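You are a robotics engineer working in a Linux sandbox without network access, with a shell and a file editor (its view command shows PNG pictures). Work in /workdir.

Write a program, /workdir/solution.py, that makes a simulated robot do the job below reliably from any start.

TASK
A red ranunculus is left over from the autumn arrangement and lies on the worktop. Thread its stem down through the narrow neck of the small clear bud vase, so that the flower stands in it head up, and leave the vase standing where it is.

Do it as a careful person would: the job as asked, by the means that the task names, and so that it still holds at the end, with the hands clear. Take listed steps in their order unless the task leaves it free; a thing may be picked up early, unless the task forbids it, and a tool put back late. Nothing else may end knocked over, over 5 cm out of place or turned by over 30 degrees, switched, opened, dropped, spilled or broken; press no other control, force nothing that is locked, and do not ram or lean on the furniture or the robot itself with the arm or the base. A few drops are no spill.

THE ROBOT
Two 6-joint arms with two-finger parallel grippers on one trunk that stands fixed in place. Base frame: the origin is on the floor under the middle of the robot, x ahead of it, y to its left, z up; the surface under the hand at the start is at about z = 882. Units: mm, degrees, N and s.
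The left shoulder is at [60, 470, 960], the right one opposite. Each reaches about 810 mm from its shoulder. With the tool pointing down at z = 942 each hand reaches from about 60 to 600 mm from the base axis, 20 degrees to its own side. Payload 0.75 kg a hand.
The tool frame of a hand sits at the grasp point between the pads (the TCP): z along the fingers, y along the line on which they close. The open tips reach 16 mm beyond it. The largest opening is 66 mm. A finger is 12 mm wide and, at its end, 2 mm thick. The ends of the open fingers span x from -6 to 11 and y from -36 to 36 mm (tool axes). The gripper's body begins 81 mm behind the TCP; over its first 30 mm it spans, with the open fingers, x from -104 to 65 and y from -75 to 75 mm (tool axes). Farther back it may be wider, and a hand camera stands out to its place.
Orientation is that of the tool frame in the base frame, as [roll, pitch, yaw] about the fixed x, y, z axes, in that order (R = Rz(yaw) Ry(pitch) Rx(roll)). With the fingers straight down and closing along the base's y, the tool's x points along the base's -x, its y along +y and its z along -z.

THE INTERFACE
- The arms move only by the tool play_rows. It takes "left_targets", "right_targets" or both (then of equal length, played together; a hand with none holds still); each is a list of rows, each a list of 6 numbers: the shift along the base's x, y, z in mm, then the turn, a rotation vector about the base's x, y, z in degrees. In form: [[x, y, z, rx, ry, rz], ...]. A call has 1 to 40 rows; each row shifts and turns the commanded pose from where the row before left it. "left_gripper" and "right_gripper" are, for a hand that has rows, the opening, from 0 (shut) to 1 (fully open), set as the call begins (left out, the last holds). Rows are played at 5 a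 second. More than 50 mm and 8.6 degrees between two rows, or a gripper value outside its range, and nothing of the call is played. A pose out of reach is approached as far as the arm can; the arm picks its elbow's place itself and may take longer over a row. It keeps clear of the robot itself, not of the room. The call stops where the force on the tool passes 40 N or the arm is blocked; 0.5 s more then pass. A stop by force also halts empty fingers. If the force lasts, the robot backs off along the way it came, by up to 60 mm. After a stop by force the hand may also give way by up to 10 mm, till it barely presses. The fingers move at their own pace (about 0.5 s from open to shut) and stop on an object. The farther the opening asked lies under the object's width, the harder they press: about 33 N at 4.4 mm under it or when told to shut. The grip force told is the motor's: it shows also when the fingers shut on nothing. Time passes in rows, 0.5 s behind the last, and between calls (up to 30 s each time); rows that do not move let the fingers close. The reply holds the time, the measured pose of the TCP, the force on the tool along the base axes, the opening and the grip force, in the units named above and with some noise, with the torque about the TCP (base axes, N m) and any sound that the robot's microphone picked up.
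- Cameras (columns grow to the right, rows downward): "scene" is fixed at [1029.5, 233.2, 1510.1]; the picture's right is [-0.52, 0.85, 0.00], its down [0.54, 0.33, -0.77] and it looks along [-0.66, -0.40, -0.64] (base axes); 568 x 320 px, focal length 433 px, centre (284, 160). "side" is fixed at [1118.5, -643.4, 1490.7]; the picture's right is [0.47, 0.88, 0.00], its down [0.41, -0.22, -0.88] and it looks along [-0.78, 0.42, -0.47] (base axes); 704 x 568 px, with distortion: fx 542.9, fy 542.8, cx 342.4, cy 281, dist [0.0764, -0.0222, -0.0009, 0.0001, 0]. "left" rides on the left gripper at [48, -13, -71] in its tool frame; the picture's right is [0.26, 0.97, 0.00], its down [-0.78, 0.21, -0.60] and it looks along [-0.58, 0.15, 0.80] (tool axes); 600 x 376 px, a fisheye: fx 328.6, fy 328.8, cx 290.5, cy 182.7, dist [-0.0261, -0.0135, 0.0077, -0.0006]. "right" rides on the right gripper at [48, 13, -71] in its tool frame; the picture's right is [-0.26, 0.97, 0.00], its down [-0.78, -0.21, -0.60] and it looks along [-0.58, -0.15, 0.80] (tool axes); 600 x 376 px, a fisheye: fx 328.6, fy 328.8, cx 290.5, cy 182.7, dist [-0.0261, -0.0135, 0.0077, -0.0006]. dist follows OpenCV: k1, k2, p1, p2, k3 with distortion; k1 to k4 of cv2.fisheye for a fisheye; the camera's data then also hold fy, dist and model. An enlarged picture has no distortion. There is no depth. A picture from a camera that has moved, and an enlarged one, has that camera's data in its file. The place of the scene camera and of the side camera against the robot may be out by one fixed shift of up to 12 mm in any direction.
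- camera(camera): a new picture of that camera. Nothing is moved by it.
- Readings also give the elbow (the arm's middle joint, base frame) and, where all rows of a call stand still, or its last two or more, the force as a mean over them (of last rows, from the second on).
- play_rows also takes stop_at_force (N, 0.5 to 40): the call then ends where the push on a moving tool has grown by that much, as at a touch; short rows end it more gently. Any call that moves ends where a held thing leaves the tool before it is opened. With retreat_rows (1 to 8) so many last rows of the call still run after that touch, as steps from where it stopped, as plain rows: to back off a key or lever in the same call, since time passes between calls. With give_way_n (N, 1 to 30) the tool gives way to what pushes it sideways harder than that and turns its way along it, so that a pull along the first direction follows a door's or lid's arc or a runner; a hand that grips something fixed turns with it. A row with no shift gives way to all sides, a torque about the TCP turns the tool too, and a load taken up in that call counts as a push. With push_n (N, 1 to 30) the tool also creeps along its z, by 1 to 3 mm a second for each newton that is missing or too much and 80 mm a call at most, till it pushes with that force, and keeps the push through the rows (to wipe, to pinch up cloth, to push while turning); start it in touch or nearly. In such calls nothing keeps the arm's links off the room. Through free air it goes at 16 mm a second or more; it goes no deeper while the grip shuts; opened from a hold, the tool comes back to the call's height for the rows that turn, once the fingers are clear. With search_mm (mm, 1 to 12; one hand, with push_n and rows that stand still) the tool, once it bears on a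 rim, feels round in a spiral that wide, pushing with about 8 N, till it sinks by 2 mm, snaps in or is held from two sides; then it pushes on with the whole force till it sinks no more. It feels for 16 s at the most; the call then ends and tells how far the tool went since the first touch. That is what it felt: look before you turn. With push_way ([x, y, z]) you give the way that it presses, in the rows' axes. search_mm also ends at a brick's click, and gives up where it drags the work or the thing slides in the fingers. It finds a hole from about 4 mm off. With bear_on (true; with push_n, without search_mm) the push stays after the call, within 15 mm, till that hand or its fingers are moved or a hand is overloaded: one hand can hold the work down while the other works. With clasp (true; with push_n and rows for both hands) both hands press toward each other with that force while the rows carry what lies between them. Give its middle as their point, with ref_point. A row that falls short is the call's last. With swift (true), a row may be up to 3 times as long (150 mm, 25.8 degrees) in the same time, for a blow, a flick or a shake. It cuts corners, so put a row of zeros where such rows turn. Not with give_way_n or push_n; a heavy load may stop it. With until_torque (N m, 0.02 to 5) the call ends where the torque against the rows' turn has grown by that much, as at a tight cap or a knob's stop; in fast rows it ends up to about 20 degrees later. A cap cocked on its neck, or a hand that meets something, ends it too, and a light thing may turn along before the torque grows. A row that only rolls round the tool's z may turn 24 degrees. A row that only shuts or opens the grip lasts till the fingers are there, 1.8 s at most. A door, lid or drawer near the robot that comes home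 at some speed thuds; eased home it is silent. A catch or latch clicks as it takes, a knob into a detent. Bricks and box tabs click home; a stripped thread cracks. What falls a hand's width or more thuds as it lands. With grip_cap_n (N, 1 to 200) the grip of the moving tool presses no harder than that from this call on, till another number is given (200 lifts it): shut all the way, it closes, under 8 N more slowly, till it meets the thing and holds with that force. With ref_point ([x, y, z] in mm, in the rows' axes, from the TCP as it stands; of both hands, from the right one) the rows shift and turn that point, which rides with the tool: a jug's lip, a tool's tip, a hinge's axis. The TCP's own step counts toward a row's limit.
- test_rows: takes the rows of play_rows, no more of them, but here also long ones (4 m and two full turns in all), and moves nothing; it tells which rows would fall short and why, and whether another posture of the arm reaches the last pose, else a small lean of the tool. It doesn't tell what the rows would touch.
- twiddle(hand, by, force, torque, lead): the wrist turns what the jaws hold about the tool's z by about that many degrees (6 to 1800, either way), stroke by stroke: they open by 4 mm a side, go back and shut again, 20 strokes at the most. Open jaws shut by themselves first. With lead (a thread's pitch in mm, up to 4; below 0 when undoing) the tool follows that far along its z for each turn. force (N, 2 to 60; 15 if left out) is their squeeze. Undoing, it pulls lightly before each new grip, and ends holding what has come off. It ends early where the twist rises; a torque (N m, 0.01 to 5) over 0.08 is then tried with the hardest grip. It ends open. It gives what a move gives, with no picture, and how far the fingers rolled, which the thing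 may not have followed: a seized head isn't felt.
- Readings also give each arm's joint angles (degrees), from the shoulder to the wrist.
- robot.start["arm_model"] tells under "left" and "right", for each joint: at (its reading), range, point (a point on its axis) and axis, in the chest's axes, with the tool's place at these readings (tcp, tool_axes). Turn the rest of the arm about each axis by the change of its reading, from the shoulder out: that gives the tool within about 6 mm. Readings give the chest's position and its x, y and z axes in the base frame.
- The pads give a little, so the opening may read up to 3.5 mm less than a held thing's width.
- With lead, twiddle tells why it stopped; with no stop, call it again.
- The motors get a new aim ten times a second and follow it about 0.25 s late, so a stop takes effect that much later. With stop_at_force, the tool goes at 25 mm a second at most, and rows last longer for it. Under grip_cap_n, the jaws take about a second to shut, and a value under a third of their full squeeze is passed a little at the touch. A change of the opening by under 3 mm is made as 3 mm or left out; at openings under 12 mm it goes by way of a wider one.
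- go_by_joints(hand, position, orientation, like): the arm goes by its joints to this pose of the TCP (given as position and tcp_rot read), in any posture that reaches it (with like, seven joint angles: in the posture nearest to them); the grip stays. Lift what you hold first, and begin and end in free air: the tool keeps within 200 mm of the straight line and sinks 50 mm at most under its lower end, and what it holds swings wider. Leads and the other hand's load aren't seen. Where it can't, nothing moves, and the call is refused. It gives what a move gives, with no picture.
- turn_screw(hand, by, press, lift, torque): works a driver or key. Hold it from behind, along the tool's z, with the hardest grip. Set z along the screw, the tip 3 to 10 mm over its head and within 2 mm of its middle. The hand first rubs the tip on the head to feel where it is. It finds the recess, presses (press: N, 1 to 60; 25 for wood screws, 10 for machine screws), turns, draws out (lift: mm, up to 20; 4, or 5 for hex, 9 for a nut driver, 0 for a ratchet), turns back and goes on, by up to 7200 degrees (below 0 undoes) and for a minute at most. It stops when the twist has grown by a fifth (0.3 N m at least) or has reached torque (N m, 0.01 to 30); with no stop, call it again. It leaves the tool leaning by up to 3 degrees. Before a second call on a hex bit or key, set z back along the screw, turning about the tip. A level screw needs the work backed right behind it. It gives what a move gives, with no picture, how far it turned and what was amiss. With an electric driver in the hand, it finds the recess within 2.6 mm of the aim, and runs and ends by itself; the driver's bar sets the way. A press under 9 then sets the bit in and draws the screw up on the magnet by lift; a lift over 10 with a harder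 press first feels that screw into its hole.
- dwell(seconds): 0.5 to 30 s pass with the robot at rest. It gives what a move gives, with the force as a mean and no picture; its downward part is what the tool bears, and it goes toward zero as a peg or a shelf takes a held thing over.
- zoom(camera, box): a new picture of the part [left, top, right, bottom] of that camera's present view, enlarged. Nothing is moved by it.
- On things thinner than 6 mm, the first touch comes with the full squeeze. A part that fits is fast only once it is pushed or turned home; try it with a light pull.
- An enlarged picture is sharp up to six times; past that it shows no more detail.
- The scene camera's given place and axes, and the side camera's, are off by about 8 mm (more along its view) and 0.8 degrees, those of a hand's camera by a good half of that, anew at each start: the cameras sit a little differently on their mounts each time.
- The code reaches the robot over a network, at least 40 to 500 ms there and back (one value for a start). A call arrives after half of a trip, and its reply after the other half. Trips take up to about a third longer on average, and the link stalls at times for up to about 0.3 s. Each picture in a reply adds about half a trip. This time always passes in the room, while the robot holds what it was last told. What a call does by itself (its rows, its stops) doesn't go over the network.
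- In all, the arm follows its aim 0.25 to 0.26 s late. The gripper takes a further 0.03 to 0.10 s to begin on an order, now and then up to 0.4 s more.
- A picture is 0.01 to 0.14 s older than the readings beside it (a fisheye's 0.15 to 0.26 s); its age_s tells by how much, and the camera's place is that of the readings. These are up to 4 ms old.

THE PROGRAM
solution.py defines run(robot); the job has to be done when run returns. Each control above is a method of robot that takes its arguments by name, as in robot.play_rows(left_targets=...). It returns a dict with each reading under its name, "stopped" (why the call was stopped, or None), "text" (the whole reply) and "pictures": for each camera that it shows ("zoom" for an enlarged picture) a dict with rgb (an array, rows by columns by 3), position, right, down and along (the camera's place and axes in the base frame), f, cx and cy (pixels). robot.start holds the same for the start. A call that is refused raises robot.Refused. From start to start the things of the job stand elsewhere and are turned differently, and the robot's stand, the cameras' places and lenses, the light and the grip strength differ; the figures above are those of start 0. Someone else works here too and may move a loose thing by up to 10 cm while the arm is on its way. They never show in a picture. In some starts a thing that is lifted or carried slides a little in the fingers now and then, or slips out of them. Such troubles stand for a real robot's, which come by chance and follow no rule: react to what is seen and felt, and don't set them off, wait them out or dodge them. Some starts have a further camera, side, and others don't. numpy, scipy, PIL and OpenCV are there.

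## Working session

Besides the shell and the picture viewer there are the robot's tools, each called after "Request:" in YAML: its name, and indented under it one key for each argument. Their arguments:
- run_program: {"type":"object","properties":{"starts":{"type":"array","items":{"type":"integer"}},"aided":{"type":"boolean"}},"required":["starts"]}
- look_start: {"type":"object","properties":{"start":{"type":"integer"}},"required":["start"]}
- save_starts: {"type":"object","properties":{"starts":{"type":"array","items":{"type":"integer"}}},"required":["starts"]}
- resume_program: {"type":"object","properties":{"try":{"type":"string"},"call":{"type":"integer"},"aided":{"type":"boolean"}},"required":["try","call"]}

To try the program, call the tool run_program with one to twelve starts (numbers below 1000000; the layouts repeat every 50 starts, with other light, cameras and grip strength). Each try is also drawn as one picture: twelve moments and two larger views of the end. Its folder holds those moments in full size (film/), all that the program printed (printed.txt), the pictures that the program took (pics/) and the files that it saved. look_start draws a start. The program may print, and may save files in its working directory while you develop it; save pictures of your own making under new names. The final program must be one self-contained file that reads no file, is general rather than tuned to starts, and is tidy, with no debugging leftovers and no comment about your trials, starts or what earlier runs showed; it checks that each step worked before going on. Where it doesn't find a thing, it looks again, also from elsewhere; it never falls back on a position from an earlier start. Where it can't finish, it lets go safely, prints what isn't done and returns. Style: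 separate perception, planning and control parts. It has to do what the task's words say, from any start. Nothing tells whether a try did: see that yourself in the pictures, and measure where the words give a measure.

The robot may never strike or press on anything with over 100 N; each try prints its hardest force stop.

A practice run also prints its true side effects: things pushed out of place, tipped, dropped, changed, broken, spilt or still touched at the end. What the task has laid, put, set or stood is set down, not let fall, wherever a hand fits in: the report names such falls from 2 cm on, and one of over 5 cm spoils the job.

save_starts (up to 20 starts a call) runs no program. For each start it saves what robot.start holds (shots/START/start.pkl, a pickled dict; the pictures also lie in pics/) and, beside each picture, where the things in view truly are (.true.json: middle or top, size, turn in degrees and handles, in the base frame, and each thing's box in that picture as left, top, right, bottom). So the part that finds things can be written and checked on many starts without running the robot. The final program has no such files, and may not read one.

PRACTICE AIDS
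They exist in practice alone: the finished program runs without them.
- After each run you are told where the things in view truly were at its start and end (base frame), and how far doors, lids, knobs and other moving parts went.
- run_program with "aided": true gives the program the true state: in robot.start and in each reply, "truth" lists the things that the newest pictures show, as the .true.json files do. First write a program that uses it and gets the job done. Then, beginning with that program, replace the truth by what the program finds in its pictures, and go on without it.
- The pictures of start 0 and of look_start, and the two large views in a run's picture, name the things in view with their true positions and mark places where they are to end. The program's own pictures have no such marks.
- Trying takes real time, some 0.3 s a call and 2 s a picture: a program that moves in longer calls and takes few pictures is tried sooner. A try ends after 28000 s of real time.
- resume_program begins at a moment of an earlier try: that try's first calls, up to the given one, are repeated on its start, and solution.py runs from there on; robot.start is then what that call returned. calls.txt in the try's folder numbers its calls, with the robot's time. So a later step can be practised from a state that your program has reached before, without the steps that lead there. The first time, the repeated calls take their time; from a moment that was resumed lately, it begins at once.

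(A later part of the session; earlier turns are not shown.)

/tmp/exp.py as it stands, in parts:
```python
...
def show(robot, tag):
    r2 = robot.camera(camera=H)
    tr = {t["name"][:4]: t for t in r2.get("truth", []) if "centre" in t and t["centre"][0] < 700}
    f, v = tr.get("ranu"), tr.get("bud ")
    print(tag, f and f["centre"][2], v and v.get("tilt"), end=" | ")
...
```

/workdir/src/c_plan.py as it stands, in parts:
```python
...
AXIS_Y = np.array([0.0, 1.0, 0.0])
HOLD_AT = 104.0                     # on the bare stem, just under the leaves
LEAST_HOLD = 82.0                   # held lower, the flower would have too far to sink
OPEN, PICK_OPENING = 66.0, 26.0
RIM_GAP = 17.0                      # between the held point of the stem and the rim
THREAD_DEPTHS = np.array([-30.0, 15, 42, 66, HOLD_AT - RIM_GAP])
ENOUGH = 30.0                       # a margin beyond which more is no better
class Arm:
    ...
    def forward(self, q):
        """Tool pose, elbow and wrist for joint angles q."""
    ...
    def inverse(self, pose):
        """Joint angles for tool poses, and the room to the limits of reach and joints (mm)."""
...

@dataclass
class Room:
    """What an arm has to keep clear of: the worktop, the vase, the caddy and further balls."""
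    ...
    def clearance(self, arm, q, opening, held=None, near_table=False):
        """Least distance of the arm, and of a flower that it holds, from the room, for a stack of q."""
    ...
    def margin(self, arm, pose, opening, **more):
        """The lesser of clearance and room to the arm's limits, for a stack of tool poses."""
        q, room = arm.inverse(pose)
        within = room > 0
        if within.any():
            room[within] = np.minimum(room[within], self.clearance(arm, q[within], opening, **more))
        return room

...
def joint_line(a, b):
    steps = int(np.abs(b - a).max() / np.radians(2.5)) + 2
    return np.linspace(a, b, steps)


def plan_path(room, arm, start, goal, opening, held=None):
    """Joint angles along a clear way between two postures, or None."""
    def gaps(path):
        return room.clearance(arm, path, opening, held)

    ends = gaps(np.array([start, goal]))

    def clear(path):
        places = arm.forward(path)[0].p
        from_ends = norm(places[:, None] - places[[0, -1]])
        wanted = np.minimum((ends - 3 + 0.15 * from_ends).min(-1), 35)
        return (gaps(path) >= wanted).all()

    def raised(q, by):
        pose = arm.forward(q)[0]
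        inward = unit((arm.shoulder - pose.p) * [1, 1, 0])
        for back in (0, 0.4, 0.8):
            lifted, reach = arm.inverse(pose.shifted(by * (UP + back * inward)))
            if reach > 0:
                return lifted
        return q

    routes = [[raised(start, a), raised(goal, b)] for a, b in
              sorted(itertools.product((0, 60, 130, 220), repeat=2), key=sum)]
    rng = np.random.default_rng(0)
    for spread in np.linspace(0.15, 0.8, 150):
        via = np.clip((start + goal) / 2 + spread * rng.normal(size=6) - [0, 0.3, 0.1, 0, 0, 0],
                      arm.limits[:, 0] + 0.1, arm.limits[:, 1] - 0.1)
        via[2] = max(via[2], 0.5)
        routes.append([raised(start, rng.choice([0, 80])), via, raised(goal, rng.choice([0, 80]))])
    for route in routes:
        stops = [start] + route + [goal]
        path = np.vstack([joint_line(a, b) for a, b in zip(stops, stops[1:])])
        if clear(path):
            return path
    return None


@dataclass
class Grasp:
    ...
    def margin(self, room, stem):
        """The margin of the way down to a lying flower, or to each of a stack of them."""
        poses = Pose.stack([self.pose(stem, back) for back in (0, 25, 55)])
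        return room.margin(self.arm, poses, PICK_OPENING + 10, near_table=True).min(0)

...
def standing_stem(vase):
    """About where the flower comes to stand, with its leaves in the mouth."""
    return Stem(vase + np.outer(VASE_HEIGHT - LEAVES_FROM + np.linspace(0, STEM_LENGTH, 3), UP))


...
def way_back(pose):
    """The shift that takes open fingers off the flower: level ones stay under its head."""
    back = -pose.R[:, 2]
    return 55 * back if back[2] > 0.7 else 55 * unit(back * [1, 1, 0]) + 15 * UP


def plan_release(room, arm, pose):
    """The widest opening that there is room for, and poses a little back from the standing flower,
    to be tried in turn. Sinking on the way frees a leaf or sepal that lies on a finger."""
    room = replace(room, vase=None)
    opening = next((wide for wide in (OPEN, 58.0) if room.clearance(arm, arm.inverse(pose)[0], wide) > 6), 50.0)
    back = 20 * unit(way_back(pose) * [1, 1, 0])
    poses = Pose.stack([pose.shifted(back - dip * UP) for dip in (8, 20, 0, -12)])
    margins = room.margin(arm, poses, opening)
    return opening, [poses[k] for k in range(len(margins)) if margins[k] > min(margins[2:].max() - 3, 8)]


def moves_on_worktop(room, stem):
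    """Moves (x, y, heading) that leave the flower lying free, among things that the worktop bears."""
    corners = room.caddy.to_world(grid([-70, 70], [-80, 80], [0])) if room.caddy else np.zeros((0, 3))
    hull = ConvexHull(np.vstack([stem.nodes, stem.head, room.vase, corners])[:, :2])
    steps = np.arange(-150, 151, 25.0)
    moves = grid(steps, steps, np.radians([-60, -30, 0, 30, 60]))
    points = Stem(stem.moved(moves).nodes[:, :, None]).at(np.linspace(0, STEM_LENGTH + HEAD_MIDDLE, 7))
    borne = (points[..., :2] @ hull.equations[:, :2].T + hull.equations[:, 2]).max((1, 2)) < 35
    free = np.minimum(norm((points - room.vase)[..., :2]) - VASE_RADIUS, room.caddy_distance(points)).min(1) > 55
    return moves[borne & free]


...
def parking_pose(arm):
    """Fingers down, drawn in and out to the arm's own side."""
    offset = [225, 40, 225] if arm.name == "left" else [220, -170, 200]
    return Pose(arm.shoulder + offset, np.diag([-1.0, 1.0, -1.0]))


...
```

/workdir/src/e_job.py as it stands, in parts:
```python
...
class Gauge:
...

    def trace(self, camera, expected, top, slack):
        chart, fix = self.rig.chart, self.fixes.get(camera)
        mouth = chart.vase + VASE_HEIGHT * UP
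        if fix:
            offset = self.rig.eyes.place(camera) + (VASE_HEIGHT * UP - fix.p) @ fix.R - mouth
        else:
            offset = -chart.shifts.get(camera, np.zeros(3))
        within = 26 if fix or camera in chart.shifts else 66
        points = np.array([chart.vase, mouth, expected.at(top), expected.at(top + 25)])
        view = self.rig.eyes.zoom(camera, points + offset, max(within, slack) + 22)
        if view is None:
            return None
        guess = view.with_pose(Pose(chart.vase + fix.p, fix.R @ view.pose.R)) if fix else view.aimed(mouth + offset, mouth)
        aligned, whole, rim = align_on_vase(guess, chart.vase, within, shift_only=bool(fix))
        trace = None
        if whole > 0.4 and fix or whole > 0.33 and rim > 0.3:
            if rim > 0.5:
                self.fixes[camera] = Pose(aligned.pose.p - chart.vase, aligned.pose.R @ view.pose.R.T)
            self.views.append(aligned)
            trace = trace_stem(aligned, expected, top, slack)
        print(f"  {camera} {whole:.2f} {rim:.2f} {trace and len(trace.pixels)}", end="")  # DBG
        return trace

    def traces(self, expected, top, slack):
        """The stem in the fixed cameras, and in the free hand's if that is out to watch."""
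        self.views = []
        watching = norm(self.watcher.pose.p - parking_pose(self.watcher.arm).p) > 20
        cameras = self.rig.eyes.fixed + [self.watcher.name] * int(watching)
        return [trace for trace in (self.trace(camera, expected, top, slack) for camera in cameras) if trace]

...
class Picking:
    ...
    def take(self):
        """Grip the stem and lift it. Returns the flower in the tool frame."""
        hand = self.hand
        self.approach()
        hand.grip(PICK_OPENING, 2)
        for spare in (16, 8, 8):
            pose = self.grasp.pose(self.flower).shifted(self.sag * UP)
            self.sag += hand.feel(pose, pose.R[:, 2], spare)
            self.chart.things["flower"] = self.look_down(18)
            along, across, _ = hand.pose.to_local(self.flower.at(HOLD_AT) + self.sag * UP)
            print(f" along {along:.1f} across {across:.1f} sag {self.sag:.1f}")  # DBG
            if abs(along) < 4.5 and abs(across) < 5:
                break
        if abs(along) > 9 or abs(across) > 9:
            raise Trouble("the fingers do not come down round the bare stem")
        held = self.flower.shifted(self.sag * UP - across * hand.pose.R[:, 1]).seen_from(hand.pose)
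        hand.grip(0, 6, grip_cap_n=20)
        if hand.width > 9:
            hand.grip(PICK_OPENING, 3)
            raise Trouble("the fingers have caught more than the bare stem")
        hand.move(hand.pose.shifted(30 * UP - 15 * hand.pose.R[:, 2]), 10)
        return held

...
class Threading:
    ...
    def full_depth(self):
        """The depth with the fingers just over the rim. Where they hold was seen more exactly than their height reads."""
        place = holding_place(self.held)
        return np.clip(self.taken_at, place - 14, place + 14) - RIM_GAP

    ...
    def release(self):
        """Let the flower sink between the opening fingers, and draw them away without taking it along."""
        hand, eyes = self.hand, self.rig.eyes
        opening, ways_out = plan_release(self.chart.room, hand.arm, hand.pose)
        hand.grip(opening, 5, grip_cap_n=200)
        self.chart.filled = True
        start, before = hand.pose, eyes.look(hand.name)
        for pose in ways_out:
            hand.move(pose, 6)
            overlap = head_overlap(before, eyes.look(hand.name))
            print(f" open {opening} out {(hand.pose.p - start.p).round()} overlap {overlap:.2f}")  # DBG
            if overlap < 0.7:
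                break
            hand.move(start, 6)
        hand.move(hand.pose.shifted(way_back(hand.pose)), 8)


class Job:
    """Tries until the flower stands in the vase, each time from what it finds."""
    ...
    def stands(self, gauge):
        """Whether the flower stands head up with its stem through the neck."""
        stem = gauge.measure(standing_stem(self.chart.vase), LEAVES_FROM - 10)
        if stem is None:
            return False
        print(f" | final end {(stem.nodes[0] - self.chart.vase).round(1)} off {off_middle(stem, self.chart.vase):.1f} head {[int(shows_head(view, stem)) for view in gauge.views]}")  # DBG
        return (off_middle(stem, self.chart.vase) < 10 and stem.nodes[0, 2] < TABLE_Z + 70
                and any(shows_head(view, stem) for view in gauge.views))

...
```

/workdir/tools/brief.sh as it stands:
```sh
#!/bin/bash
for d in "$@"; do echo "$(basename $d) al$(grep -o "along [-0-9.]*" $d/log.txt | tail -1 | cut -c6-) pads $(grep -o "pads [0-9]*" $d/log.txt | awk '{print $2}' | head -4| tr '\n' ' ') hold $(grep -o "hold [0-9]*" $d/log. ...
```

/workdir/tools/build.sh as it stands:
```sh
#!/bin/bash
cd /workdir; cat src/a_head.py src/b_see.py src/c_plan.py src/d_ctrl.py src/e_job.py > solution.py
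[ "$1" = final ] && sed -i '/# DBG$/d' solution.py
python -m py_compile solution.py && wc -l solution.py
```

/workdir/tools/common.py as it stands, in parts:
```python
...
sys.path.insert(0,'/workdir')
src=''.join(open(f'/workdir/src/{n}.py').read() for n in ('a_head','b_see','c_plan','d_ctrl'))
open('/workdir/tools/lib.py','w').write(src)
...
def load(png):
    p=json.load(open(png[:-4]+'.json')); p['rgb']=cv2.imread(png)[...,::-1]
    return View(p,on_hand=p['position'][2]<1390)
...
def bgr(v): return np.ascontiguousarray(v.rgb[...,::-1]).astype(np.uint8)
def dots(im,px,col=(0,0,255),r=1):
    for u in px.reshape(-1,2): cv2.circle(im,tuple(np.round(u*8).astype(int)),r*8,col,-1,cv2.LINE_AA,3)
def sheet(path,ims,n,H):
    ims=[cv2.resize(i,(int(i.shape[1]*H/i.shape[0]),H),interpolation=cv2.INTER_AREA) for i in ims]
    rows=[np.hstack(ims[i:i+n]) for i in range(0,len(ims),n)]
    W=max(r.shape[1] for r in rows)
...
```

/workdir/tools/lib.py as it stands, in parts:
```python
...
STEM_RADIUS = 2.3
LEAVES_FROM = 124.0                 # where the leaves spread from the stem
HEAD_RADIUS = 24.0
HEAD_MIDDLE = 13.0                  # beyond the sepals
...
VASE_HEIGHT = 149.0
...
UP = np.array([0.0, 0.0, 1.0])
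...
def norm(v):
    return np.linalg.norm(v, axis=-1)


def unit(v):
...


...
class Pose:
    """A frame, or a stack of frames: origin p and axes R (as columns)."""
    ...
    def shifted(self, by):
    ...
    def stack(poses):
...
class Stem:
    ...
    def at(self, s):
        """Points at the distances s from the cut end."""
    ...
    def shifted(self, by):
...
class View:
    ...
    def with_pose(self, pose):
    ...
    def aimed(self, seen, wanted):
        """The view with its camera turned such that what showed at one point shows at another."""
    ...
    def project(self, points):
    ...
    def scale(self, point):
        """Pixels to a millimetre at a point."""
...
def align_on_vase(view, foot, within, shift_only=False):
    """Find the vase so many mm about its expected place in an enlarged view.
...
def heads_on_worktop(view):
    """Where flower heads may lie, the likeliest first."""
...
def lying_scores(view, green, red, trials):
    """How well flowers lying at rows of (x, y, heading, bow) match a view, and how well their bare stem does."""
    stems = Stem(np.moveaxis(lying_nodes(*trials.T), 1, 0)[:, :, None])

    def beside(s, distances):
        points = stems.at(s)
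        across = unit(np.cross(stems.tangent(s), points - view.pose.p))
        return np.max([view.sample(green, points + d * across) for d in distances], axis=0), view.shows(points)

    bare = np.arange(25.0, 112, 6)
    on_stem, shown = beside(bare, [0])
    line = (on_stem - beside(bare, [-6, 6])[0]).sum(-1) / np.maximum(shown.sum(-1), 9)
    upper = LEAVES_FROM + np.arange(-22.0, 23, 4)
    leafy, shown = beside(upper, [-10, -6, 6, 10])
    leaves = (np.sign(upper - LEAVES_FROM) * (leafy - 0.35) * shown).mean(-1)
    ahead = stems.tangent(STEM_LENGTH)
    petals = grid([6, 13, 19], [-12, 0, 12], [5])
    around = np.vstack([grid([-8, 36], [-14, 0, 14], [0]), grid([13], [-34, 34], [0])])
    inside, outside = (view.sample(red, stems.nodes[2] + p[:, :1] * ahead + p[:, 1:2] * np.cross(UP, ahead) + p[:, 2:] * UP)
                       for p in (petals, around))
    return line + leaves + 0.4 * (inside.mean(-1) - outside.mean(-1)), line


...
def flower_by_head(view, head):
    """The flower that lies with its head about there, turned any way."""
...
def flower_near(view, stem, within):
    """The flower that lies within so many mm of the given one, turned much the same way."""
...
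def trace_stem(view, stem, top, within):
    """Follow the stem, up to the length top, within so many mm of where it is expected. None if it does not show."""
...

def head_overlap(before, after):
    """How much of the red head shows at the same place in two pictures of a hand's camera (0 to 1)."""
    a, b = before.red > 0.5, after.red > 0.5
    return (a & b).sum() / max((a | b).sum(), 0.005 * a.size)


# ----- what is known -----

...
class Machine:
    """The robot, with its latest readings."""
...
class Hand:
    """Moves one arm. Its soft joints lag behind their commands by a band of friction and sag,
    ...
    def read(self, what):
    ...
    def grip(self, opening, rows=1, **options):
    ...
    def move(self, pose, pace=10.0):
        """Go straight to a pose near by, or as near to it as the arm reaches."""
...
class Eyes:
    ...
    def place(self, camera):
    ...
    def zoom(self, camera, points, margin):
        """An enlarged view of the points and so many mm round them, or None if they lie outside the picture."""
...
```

View /tmp/a.png

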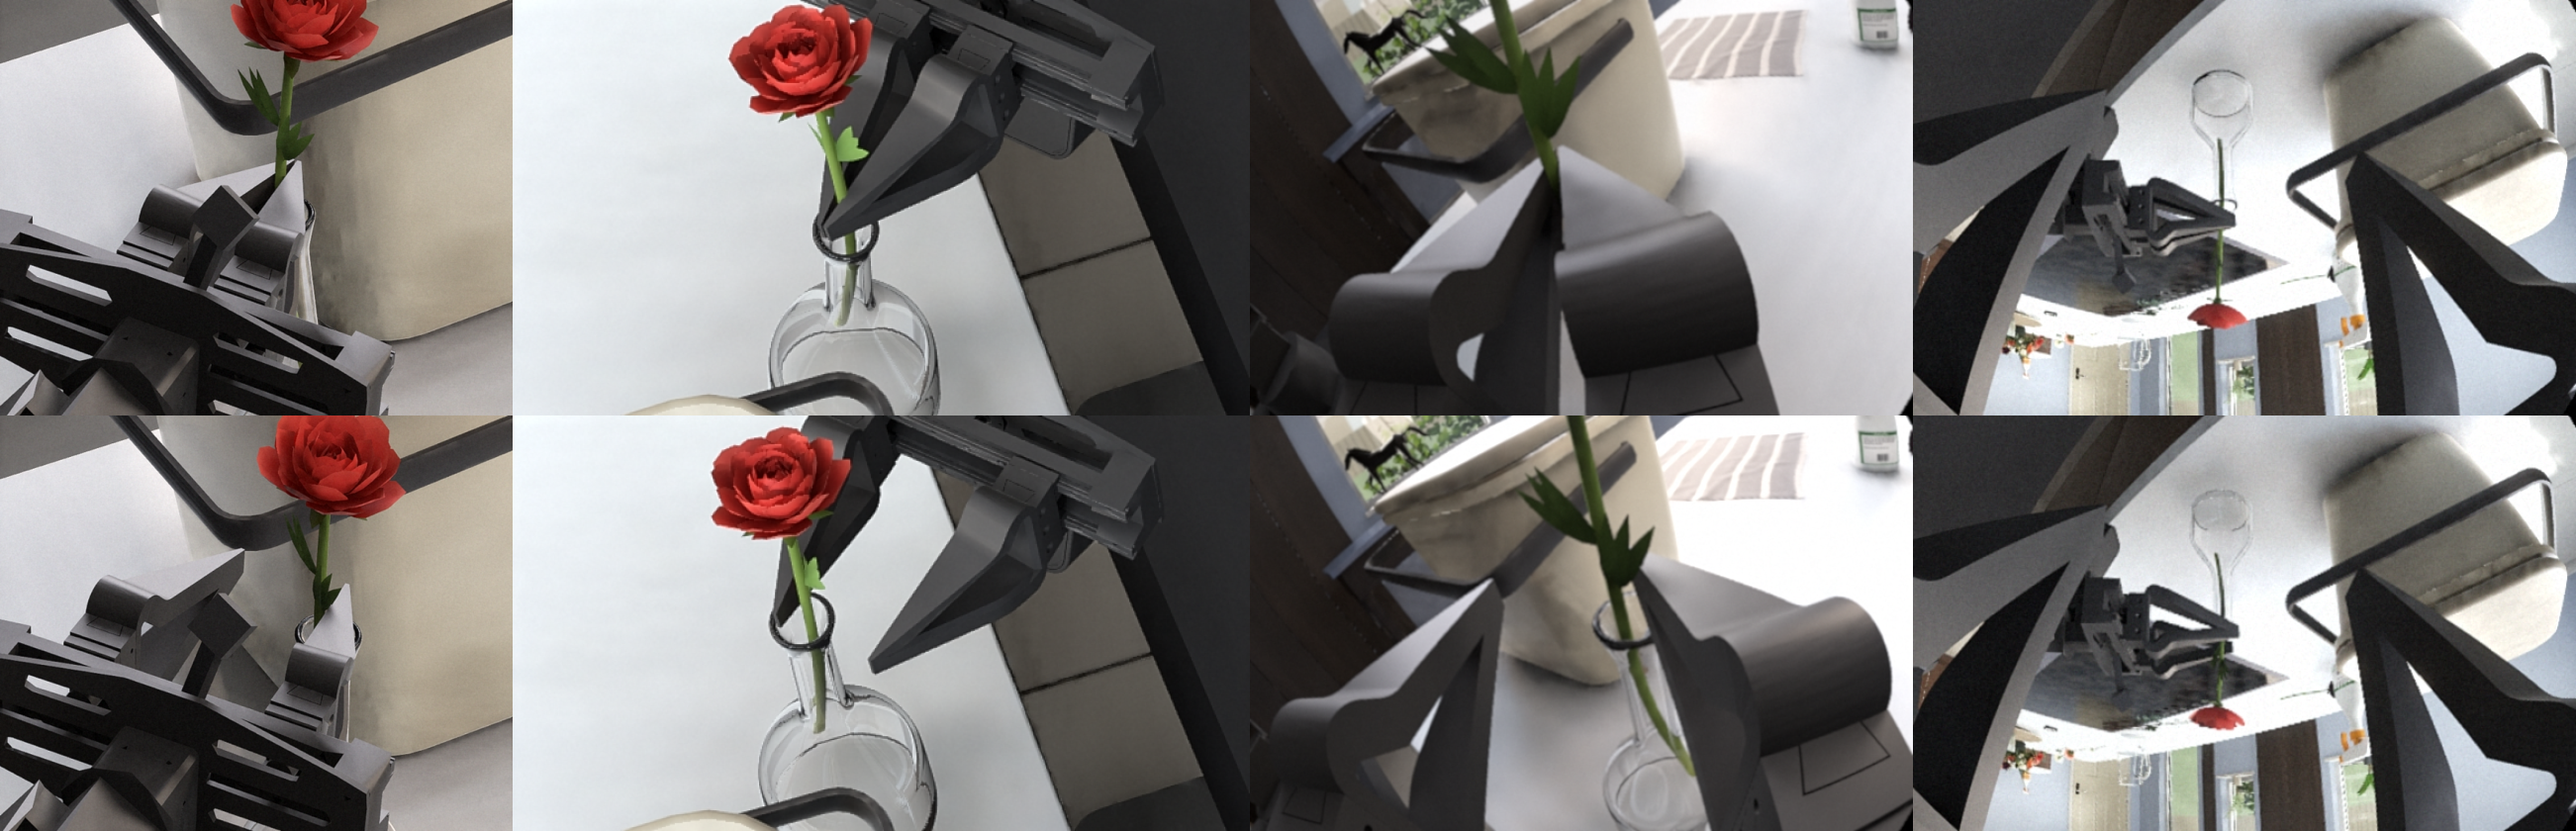

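```bash
cd /workdir; cat > tools/t11.py <<'EOF'
from common import *
ims=[]
for s,h,n in ((12,'right',(17,20,31)),(58,'right',(14,16,28)),(61,'left',(15,18,33)),(59,'left',(21,24,34))):
    st=None
    for k in n:
        v=load(f'runs/025_start{s}/pics/{k:03d}_{h}.png')
        if st is None: st,c=flower_by_head(v,heads_on_worktop(v)[0])
        st,c=flower_near(v,st,24)
        im=cv2.resize(bgr(v),None,fx=2,fy=2)
        px=v.project(st.at(np.array([0,104,117,124,167.])))*2+.5
        for u,col in zip(px,((0,0,255),(255,0,0),(255,255,0),(0,255,255),(255,0,255))): dots(im,u,col,3)
        cx=int(np.clip(px[1,0],250,950)); ims.append(im[:,cx-250:cx+250])
sheet('/tmp/a.png',ims,6,520)
EOF
python3 tools/t11.py
```

```text
Traceback (most recent call last):
  File "/workdir/tools/t11.py", line 7, in <module>
    if st is None: st,c=flower_by_head(v,heads_on_worktop(v)[0])
                                         ~~~~~~~~~~~~~~~~~~~^^^
IndexError: list index out of range
```

View /tmp/a.png

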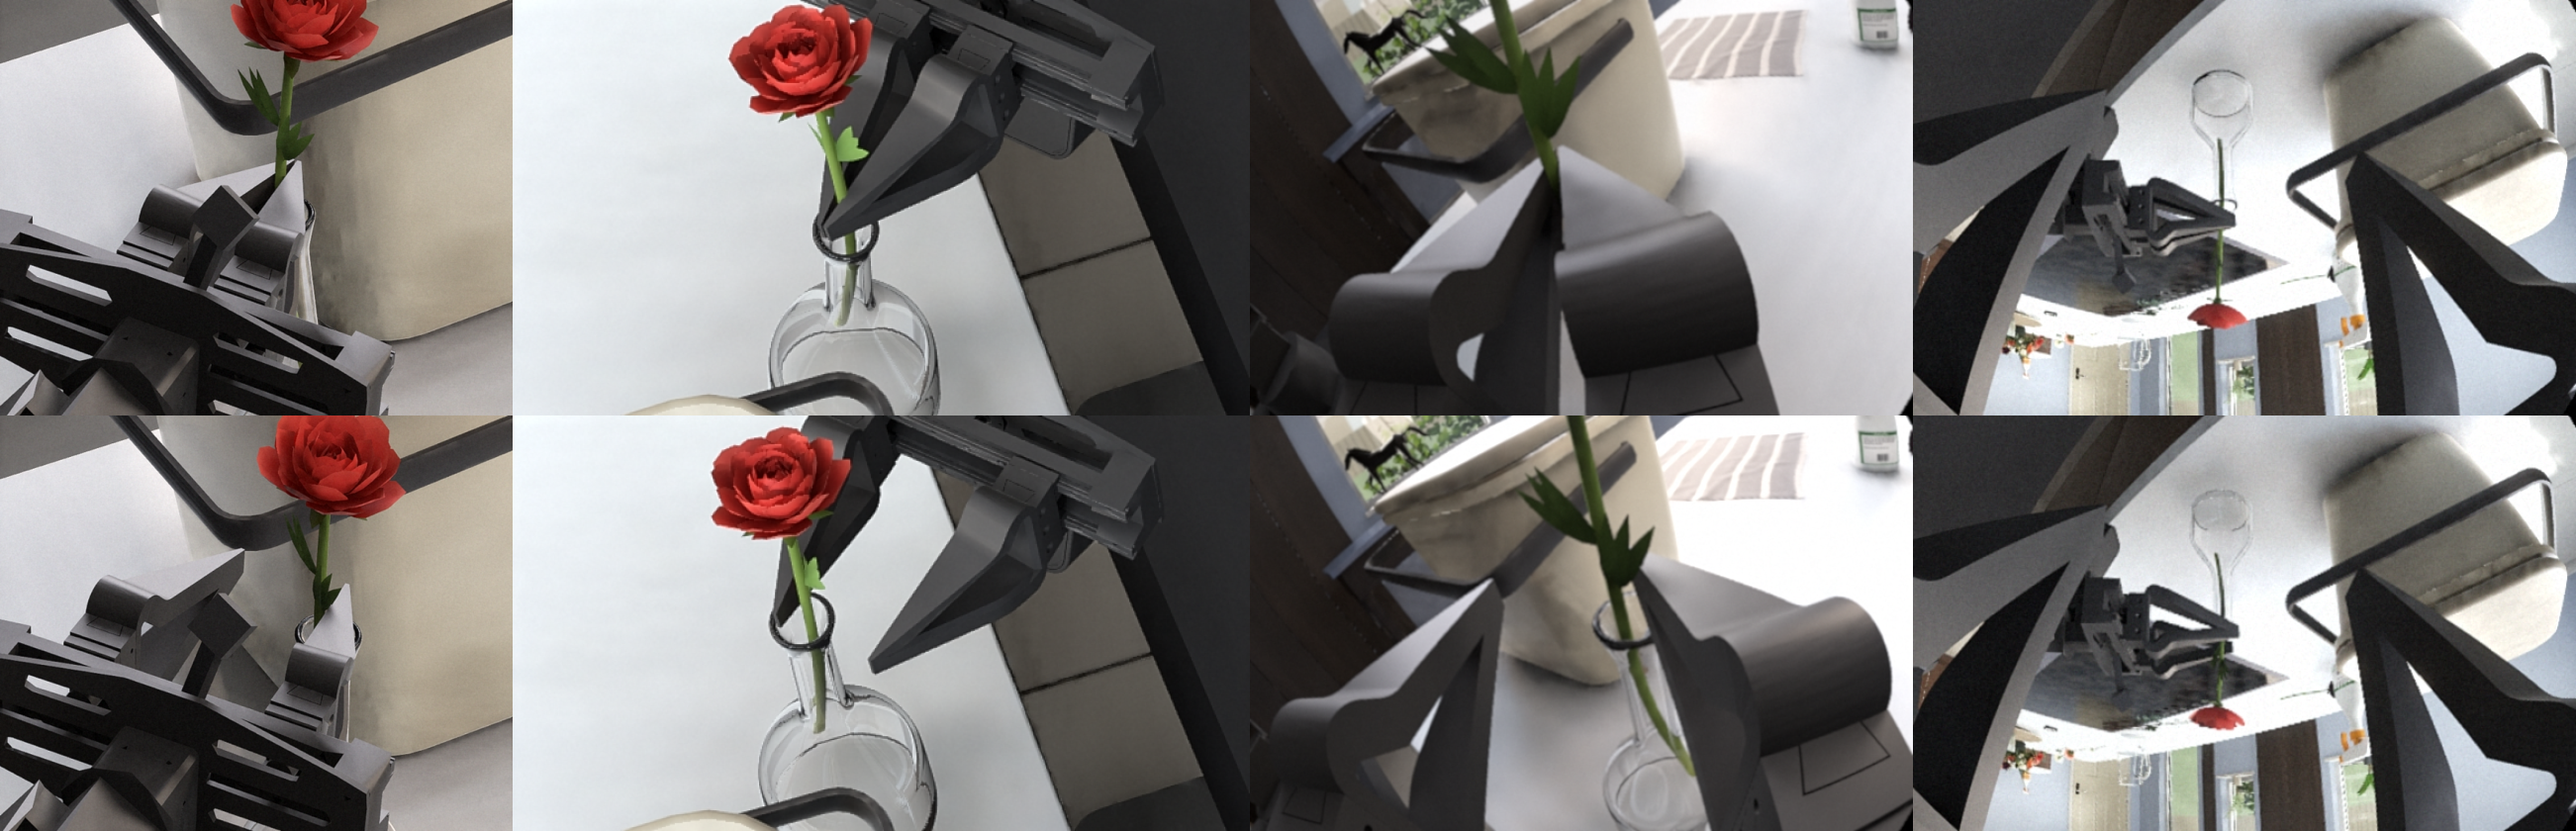

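```bash
cd /workdir; sed -i 's/if st is None: st,c=flower_by_head(v,heads_on_worktop(v)\[0\])/if st is None: f=layout(s)[0]; st,c=flower_near(v,Stem(lying_nodes(f[0]-60,f[1]+49,np.radians(140.6),14.)),60)/' tools/t11.py; rm /tmp/a.png; python3 tools/t11.py
```

```text
(no output)
```

View /tmp/a.png

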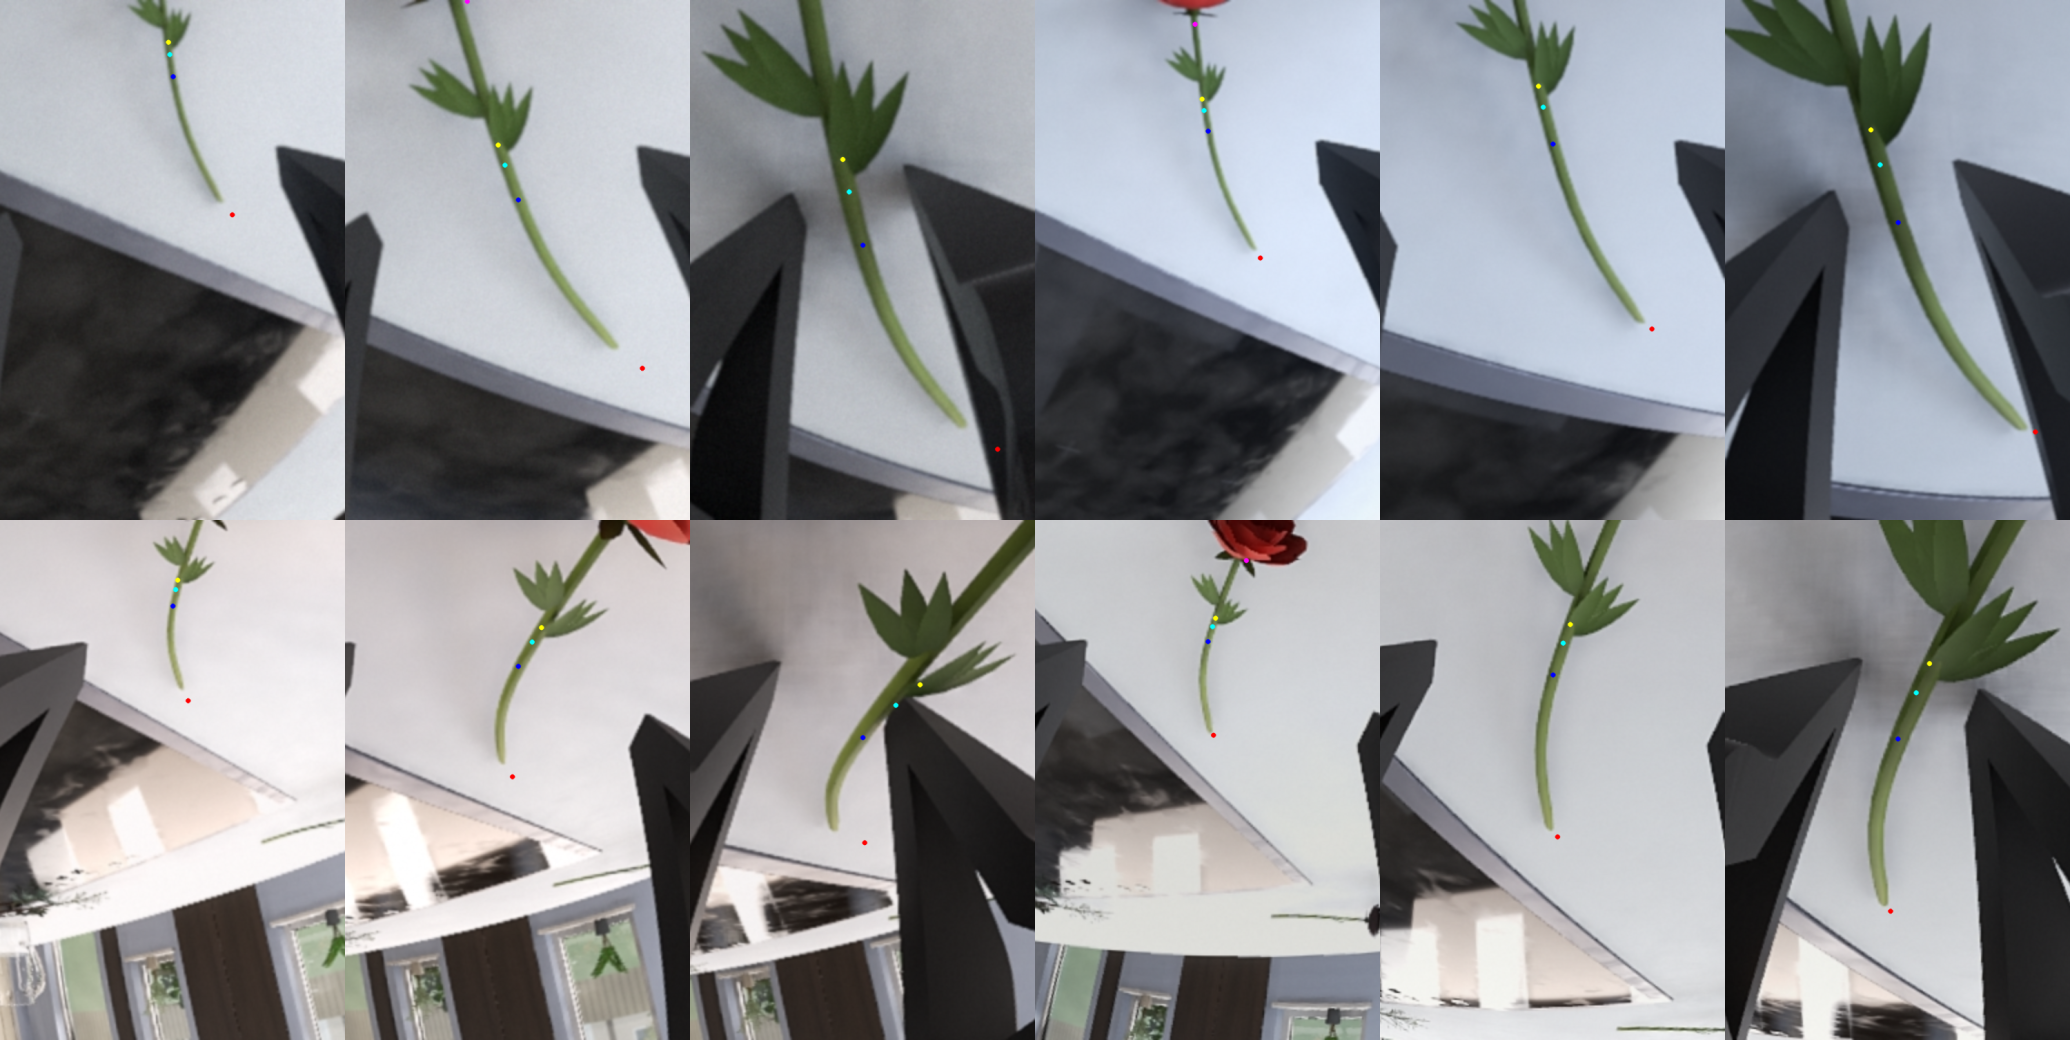

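```bash
cd /workdir; cat > tools/ed.py <<'EOF'
def sub(path, old, new, count=1):
    s=open(path).read()
    assert s.count(old)>=1, (path, old)
    open(path,'w').write(s.replace(old,new,count))
def cut(path, a, b, new):
    s=open(path).read(); i=s.index(a); j=s.index(b,i)
    open(path,'w').write(s[:i]+new+s[j:])
A,B,C,D,E=[f'/workdir/src/{n}.py' for n in ('a_head','b_see','c_plan','d_ctrl','e_job')]
EOF
python3 - <<'EOF'
import sys; sys.path.insert(0,'tools')
from ed import *
sub(A,'LEAVES_FROM = 124.0                 # where the leaves spread from the stem\n','LEAVES_FROM = 116.0                 # where the leaves spread from the stem\nRESTING_DEPTH = 125.0               # how much stem is in the vase once the leaves lie in its mouth\n')
sub(B,'bare = np.arange(25.0, 112, 6)','bare = np.arange(19.0, LEAVES_FROM - 10, 6)')
cut(B,'def head_overlap','# ----- what is known','')
sub(C,'HOLD_AT = 104.0 ','HOLD_AT = 97.0  ')
sub(C,'LEAST_HOLD = 82.0','LEAST_HOLD = 70.0')
sub(C,'RIM_GAP = 17.0','RIM_GAP = 22.0')
sub(C,'np.array([-30.0, 15, 42, 66, HOLD_AT - RIM_GAP])','np.array([-30.0, 15, 40, 58, HOLD_AT - RIM_GAP])')
sub(C,'VASE_HEIGHT - LEAVES_FROM + np.linspace','VASE_HEIGHT - RESTING_DEPTH + np.linspace')
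cut(C,'def plan_release','def moves_on_worktop','''def plan_release(room, arm, pose):
    """The widest opening that there is room for, and poses a little back from the standing flower, to
    be tried in turn: rising takes a finger off the rim, sinking frees a leaf or sepal that lies on one."""
    room = replace(room, vase=None)
    opening = next((wide for wide in (OPEN, 58.0) if room.clearance(arm, arm.inverse(pose)[0], wide) > 6), 50.0)
    back = 20 * unit(way_back(pose) * [1, 1, 0])
    poses = Pose.stack([pose.shifted(back + rise * UP) for rise in (0, 8, -10, -20)])
    margins = room.margin(arm, poses, opening)
    return opening, [poses[k] for k in range(len(margins)) if margins[k] > min(margins[:2].max() - 3, 8)]


''')
cut(E,'    def trace(self, camera','    def traces(self','''    def locate(self, camera, points, slack):
        """An enlarged view of the vase and the points, aligned on the vase, or None if that does not show.
        With it: the vase's place and turn from there if its rim is clear, and how far it has strayed (mm)."""
        chart, fix = self.rig.chart, self.fixes.get(camera)
        mouth = chart.vase + VASE_HEIGHT * UP
        if fix:
            offset = self.rig.eyes.place(camera) + (VASE_HEIGHT * UP - fix.p) @ fix.R - mouth
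        else:
            offset = -chart.shifts.get(camera, np.zeros(3))
        within = 26 if fix or camera in chart.shifts else 66
        view = self.rig.eyes.zoom(camera, np.vstack([chart.vase, mouth, points]) + offset, max(within, slack) + 22)
        if view is None:
            return None, None, np.inf
        guess = view.with_pose(Pose(chart.vase + fix.p, fix.R @ view.pose.R)) if fix else view.aimed(mouth + offset, mouth)
        aligned, whole, rim = align_on_vase(guess, chart.vase, within, shift_only=bool(fix))
        print(f"  {camera} {whole:.2f} {rim:.2f}", end="")  # DBG
        if not (whole > 0.4 and fix or whole > 0.33 and rim > 0.3):
            return None, None, np.inf
        return (aligned, Pose(aligned.pose.p - chart.vase, aligned.pose.R @ view.pose.R.T) if rim > 0.5 else None,
                norm(aligned.project(mouth) - guess.project(mouth)) / guess.scale(mouth))

    def trace(self, camera, expected, top, slack):
        view, fix, _ = self.locate(camera, expected.at([top, top + 25]), slack)
        if view is None:
            return None
        if fix:
            self.fixes[camera] = fix
        self.views.append(view)
        trace = trace_stem(view, expected, top, slack)
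        print(f" {trace and len(trace.pixels)}", end="")  # DBG
        return trace

    def vase_at_rest(self):
        """Whether the vase shows just where it was last found."""
        strays = [self.locate(camera, self.rig.chart.vase, 0)[2] for camera in self.fixes]
        print(f" strays {np.round(strays, 1)}")  # DBG
        return max([stray for stray in strays if stray < np.inf], default=np.inf) < 4

''')
cut(E,'        hand, eyes = self.hand, self.rig.eyes\n','        hand.move(hand.pose.shifted(way_back(hand.pose)), 8)\n\n\nclass Job','''        hand = self.hand
        opening, ways_out = plan_release(self.chart.room, hand.arm, hand.pose)
        hand.grip(opening, 5, grip_cap_n=200)
        self.chart.filled = True
        start = hand.pose
        for count, pose in enumerate(ways_out):
            if count:
                hand.move(start, 6)
            hand.move(pose, 6)
            print(f" open {opening} out {(hand.pose.p - start.p).round()}", end="")  # DBG
            if self.gauge.vase_at_rest():
                break
''')
sub(E,'place - 14, place + 14','place - 12, place + 12')
sub(E,'LEAVES_FROM - 10)','LEAVES_FROM - 2)')
EOF
sed -i 's/"open .\*overlap.\*"/"strays.*"/' tools/brief.sh; tools/build.sh; python3 tools/t11.py; timeout 550 python3 tools/t2.py 0 3 16 18 23 25 29 33 34 2>&1 | cut -c1-200; python3 - <<'EOF'
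import sys; sys.path.insert(0,'tools')
from common import *
st=pickle.load(open(f'shots/12/start.pkl','rb'))
class R_: start=st
M=Machine(R_); H={n:Hand(M,n) for n in('left','right')}; h=H['right']
v=load('runs/025_start12/pics/072_right.png'); R=v.pose.R@h.mount.R.T; pose=Pose(v.pose.p-R@h.mount.p,R); pose=pose.shifted(way_back(pose))
room=Room(np.array([352,57,880.]),Pose(np.array([480,232,880.]),np.eye(3)),filled=True)
q=h.arm.inverse(pose)[0]; g=h.arm.inverse(parking_pose(h.arm))[0]; print(pose.p,np.degrees(q),np.degrees(g))
path=joint_line(q,g); print(room.clearance(h.arm,path,66.)[:30].round()); print(plan_path(room,h.arm,q,g,66.) is None)
print(replace(room,filled=False).clearance(h.arm,path,66.)[:30].round())
EOF
```

```text
1884 solution.py
[]
 0 f[510. -31.] v[601. 129.]  | r  0 -28 pick  50 move [-25.  75. -30.]  50 | l 10 -15 pick  45 thr [35 35 29 27 24] [ 7 12 18 22 25] 0.6
 3 f[510. -81.] v[626.  68.]  | r  0 -15 pick  71 move [-25. 100. -30.]  46 | l 18   0 pick  25 thr [18 14 19 10  9] [-12  -2   0   5   7] 0.6
16 f[510. -31.] v[573. 116.]  | r  0 -15 pick  30 move [-25.  25.   0.]  30 | l 30   0 pick  52 thr [36 40 42 34 30] [ 0  5 10 15 20] 0.5
18 f[460. -31.] v[512. 125.]  | l 30   0 pick  45 thr [36 58 53 39 30] [15 18 22 25 25] 0.2
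23 f[510. -31.] v[549. 108.]  | r  0 -15 pick  30 move [-25.  25.   0.]  30 | l 30   0 pick  48 thr [30 52 50 37 30] [ 5  7 10 12 15] 0.6
25 f[510.  19.] v[609. 179.]  | l 25   0 pick  29 thr [32 45 43 33 32] [12 15 20 25 28] 0.2
29 f[460. -81.] v[573.  63.]  | r  0   0 pick  31 thr [31 38 42 46 41] [28 28 28 28 28] 0.2
33 f[510. -81.] v[593.  67.]  | r  0 -15 pick  71 thr [ 5 21 28 34 37] [40 30 28 28 28] 0.2
34 f[460. -31.] v[559. 117.]  | l 30   0 pick  45 thr [31 44 47 36 29] [ 5 10 12 18 20] 0.2
[ 289.25   16.57 1045.13] [  79.79   13.91  110.25 -113.32   49.39  -37.82] [-37.69 -12.52  84.27   0.   108.25 -37.69]
[ 40.  21.  12.  28.  42.  53.  66.  82. 101. 120. 128. 134. 140. 146. 151. 157. 162. 168. 174. 179. 182. 183. 184. 184. 184. 185. 185. 186. 187. 188.]
True
[ 46.  37.  35.  47.  62.  76.  97. 103. 112. 122. 128. 134. 140. 146. 151. 157. 162. 168. 174. 179. 182. 183. 184. 184. 184. 185. 185. 186. 187. 188.]
```

View /tmp/a.png

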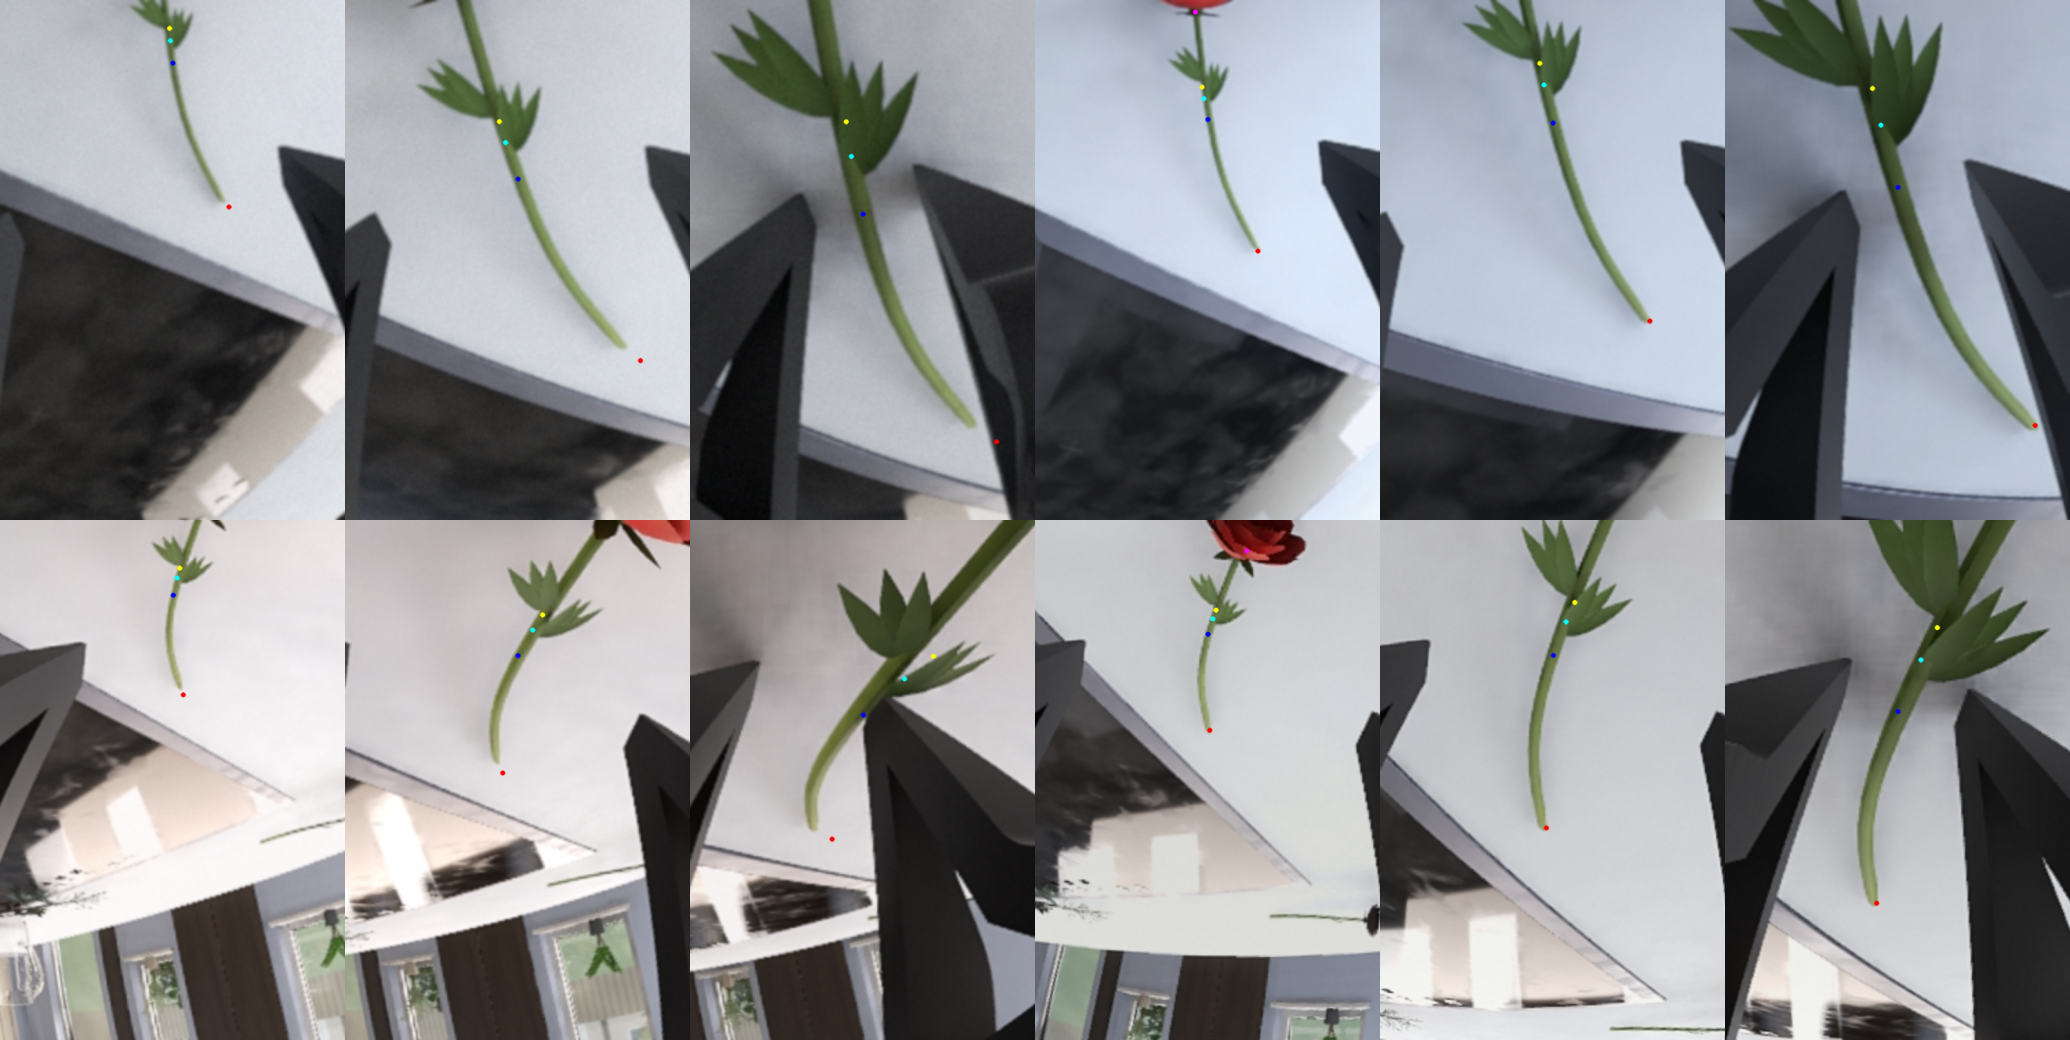

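```bash
cd /workdir; python3 - <<'EOF'
import sys; sys.path.insert(0,'tools')
from ed import *
cut(C,'def plan_path(','@dataclass\nclass Grasp','''def plan_path(room, arm, start, goal, opening, held=None):
    """Joint angles along a clear way between two postures, or None."""
    def gaps(path):
        return room.clearance(arm, path, opening, held)

    ends = gaps(np.array([start, goal]))

    def clear(path, enough):
        places = arm.forward(path)[0].p
        from_ends = norm(places[:, None] - places[[0, -1]])
        return (gaps(path) >= np.minimum((ends - 3 + 0.15 * from_ends).min(-1), enough)).all()

    def raised(q, up, back=0):
        pose = arm.forward(q)[0]
        inward = unit((arm.shoulder - pose.p) * [1, 1, 0])
        for share in (0, 0.4, 0.8):
            lifted, reach = arm.inverse(pose.shifted(up * (UP + share * inward) - back * pose.R[:, 2]))
            if reach > 0:
                return lifted
        return q

    lifts = [(0, 0), (60, 0), (60, 50), (130, 0), (130, 60), (220, 0)]
    routes = [[raised(start, *a), raised(goal, *b)] for a, b in sorted(itertools.product(lifts, repeat=2), key=np.sum)]
    rng = np.random.default_rng(0)
    for scatter in np.linspace(0.15, 0.8, 150):
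        via = np.clip((start + goal) / 2 + scatter * rng.normal(size=6) - [0, 0.3, 0.1, 0, 0, 0],
                      arm.limits[:, 0] + 0.1, arm.limits[:, 1] - 0.1)
        via[2] = max(via[2], 0.5)
        routes.append([raised(start, *lifts[rng.integers(3)]), via, raised(goal, *lifts[rng.integers(3)])])
    for enough, route in itertools.product((35, 24), routes):
        stops = [start] + route + [goal]
        path = np.vstack([joint_line(a, b) for a, b in zip(stops, stops[1:])])
        if clear(path, enough):
            return path
    return None


''')
EOF
tools/build.sh
```

```text
1883 solution.py
```

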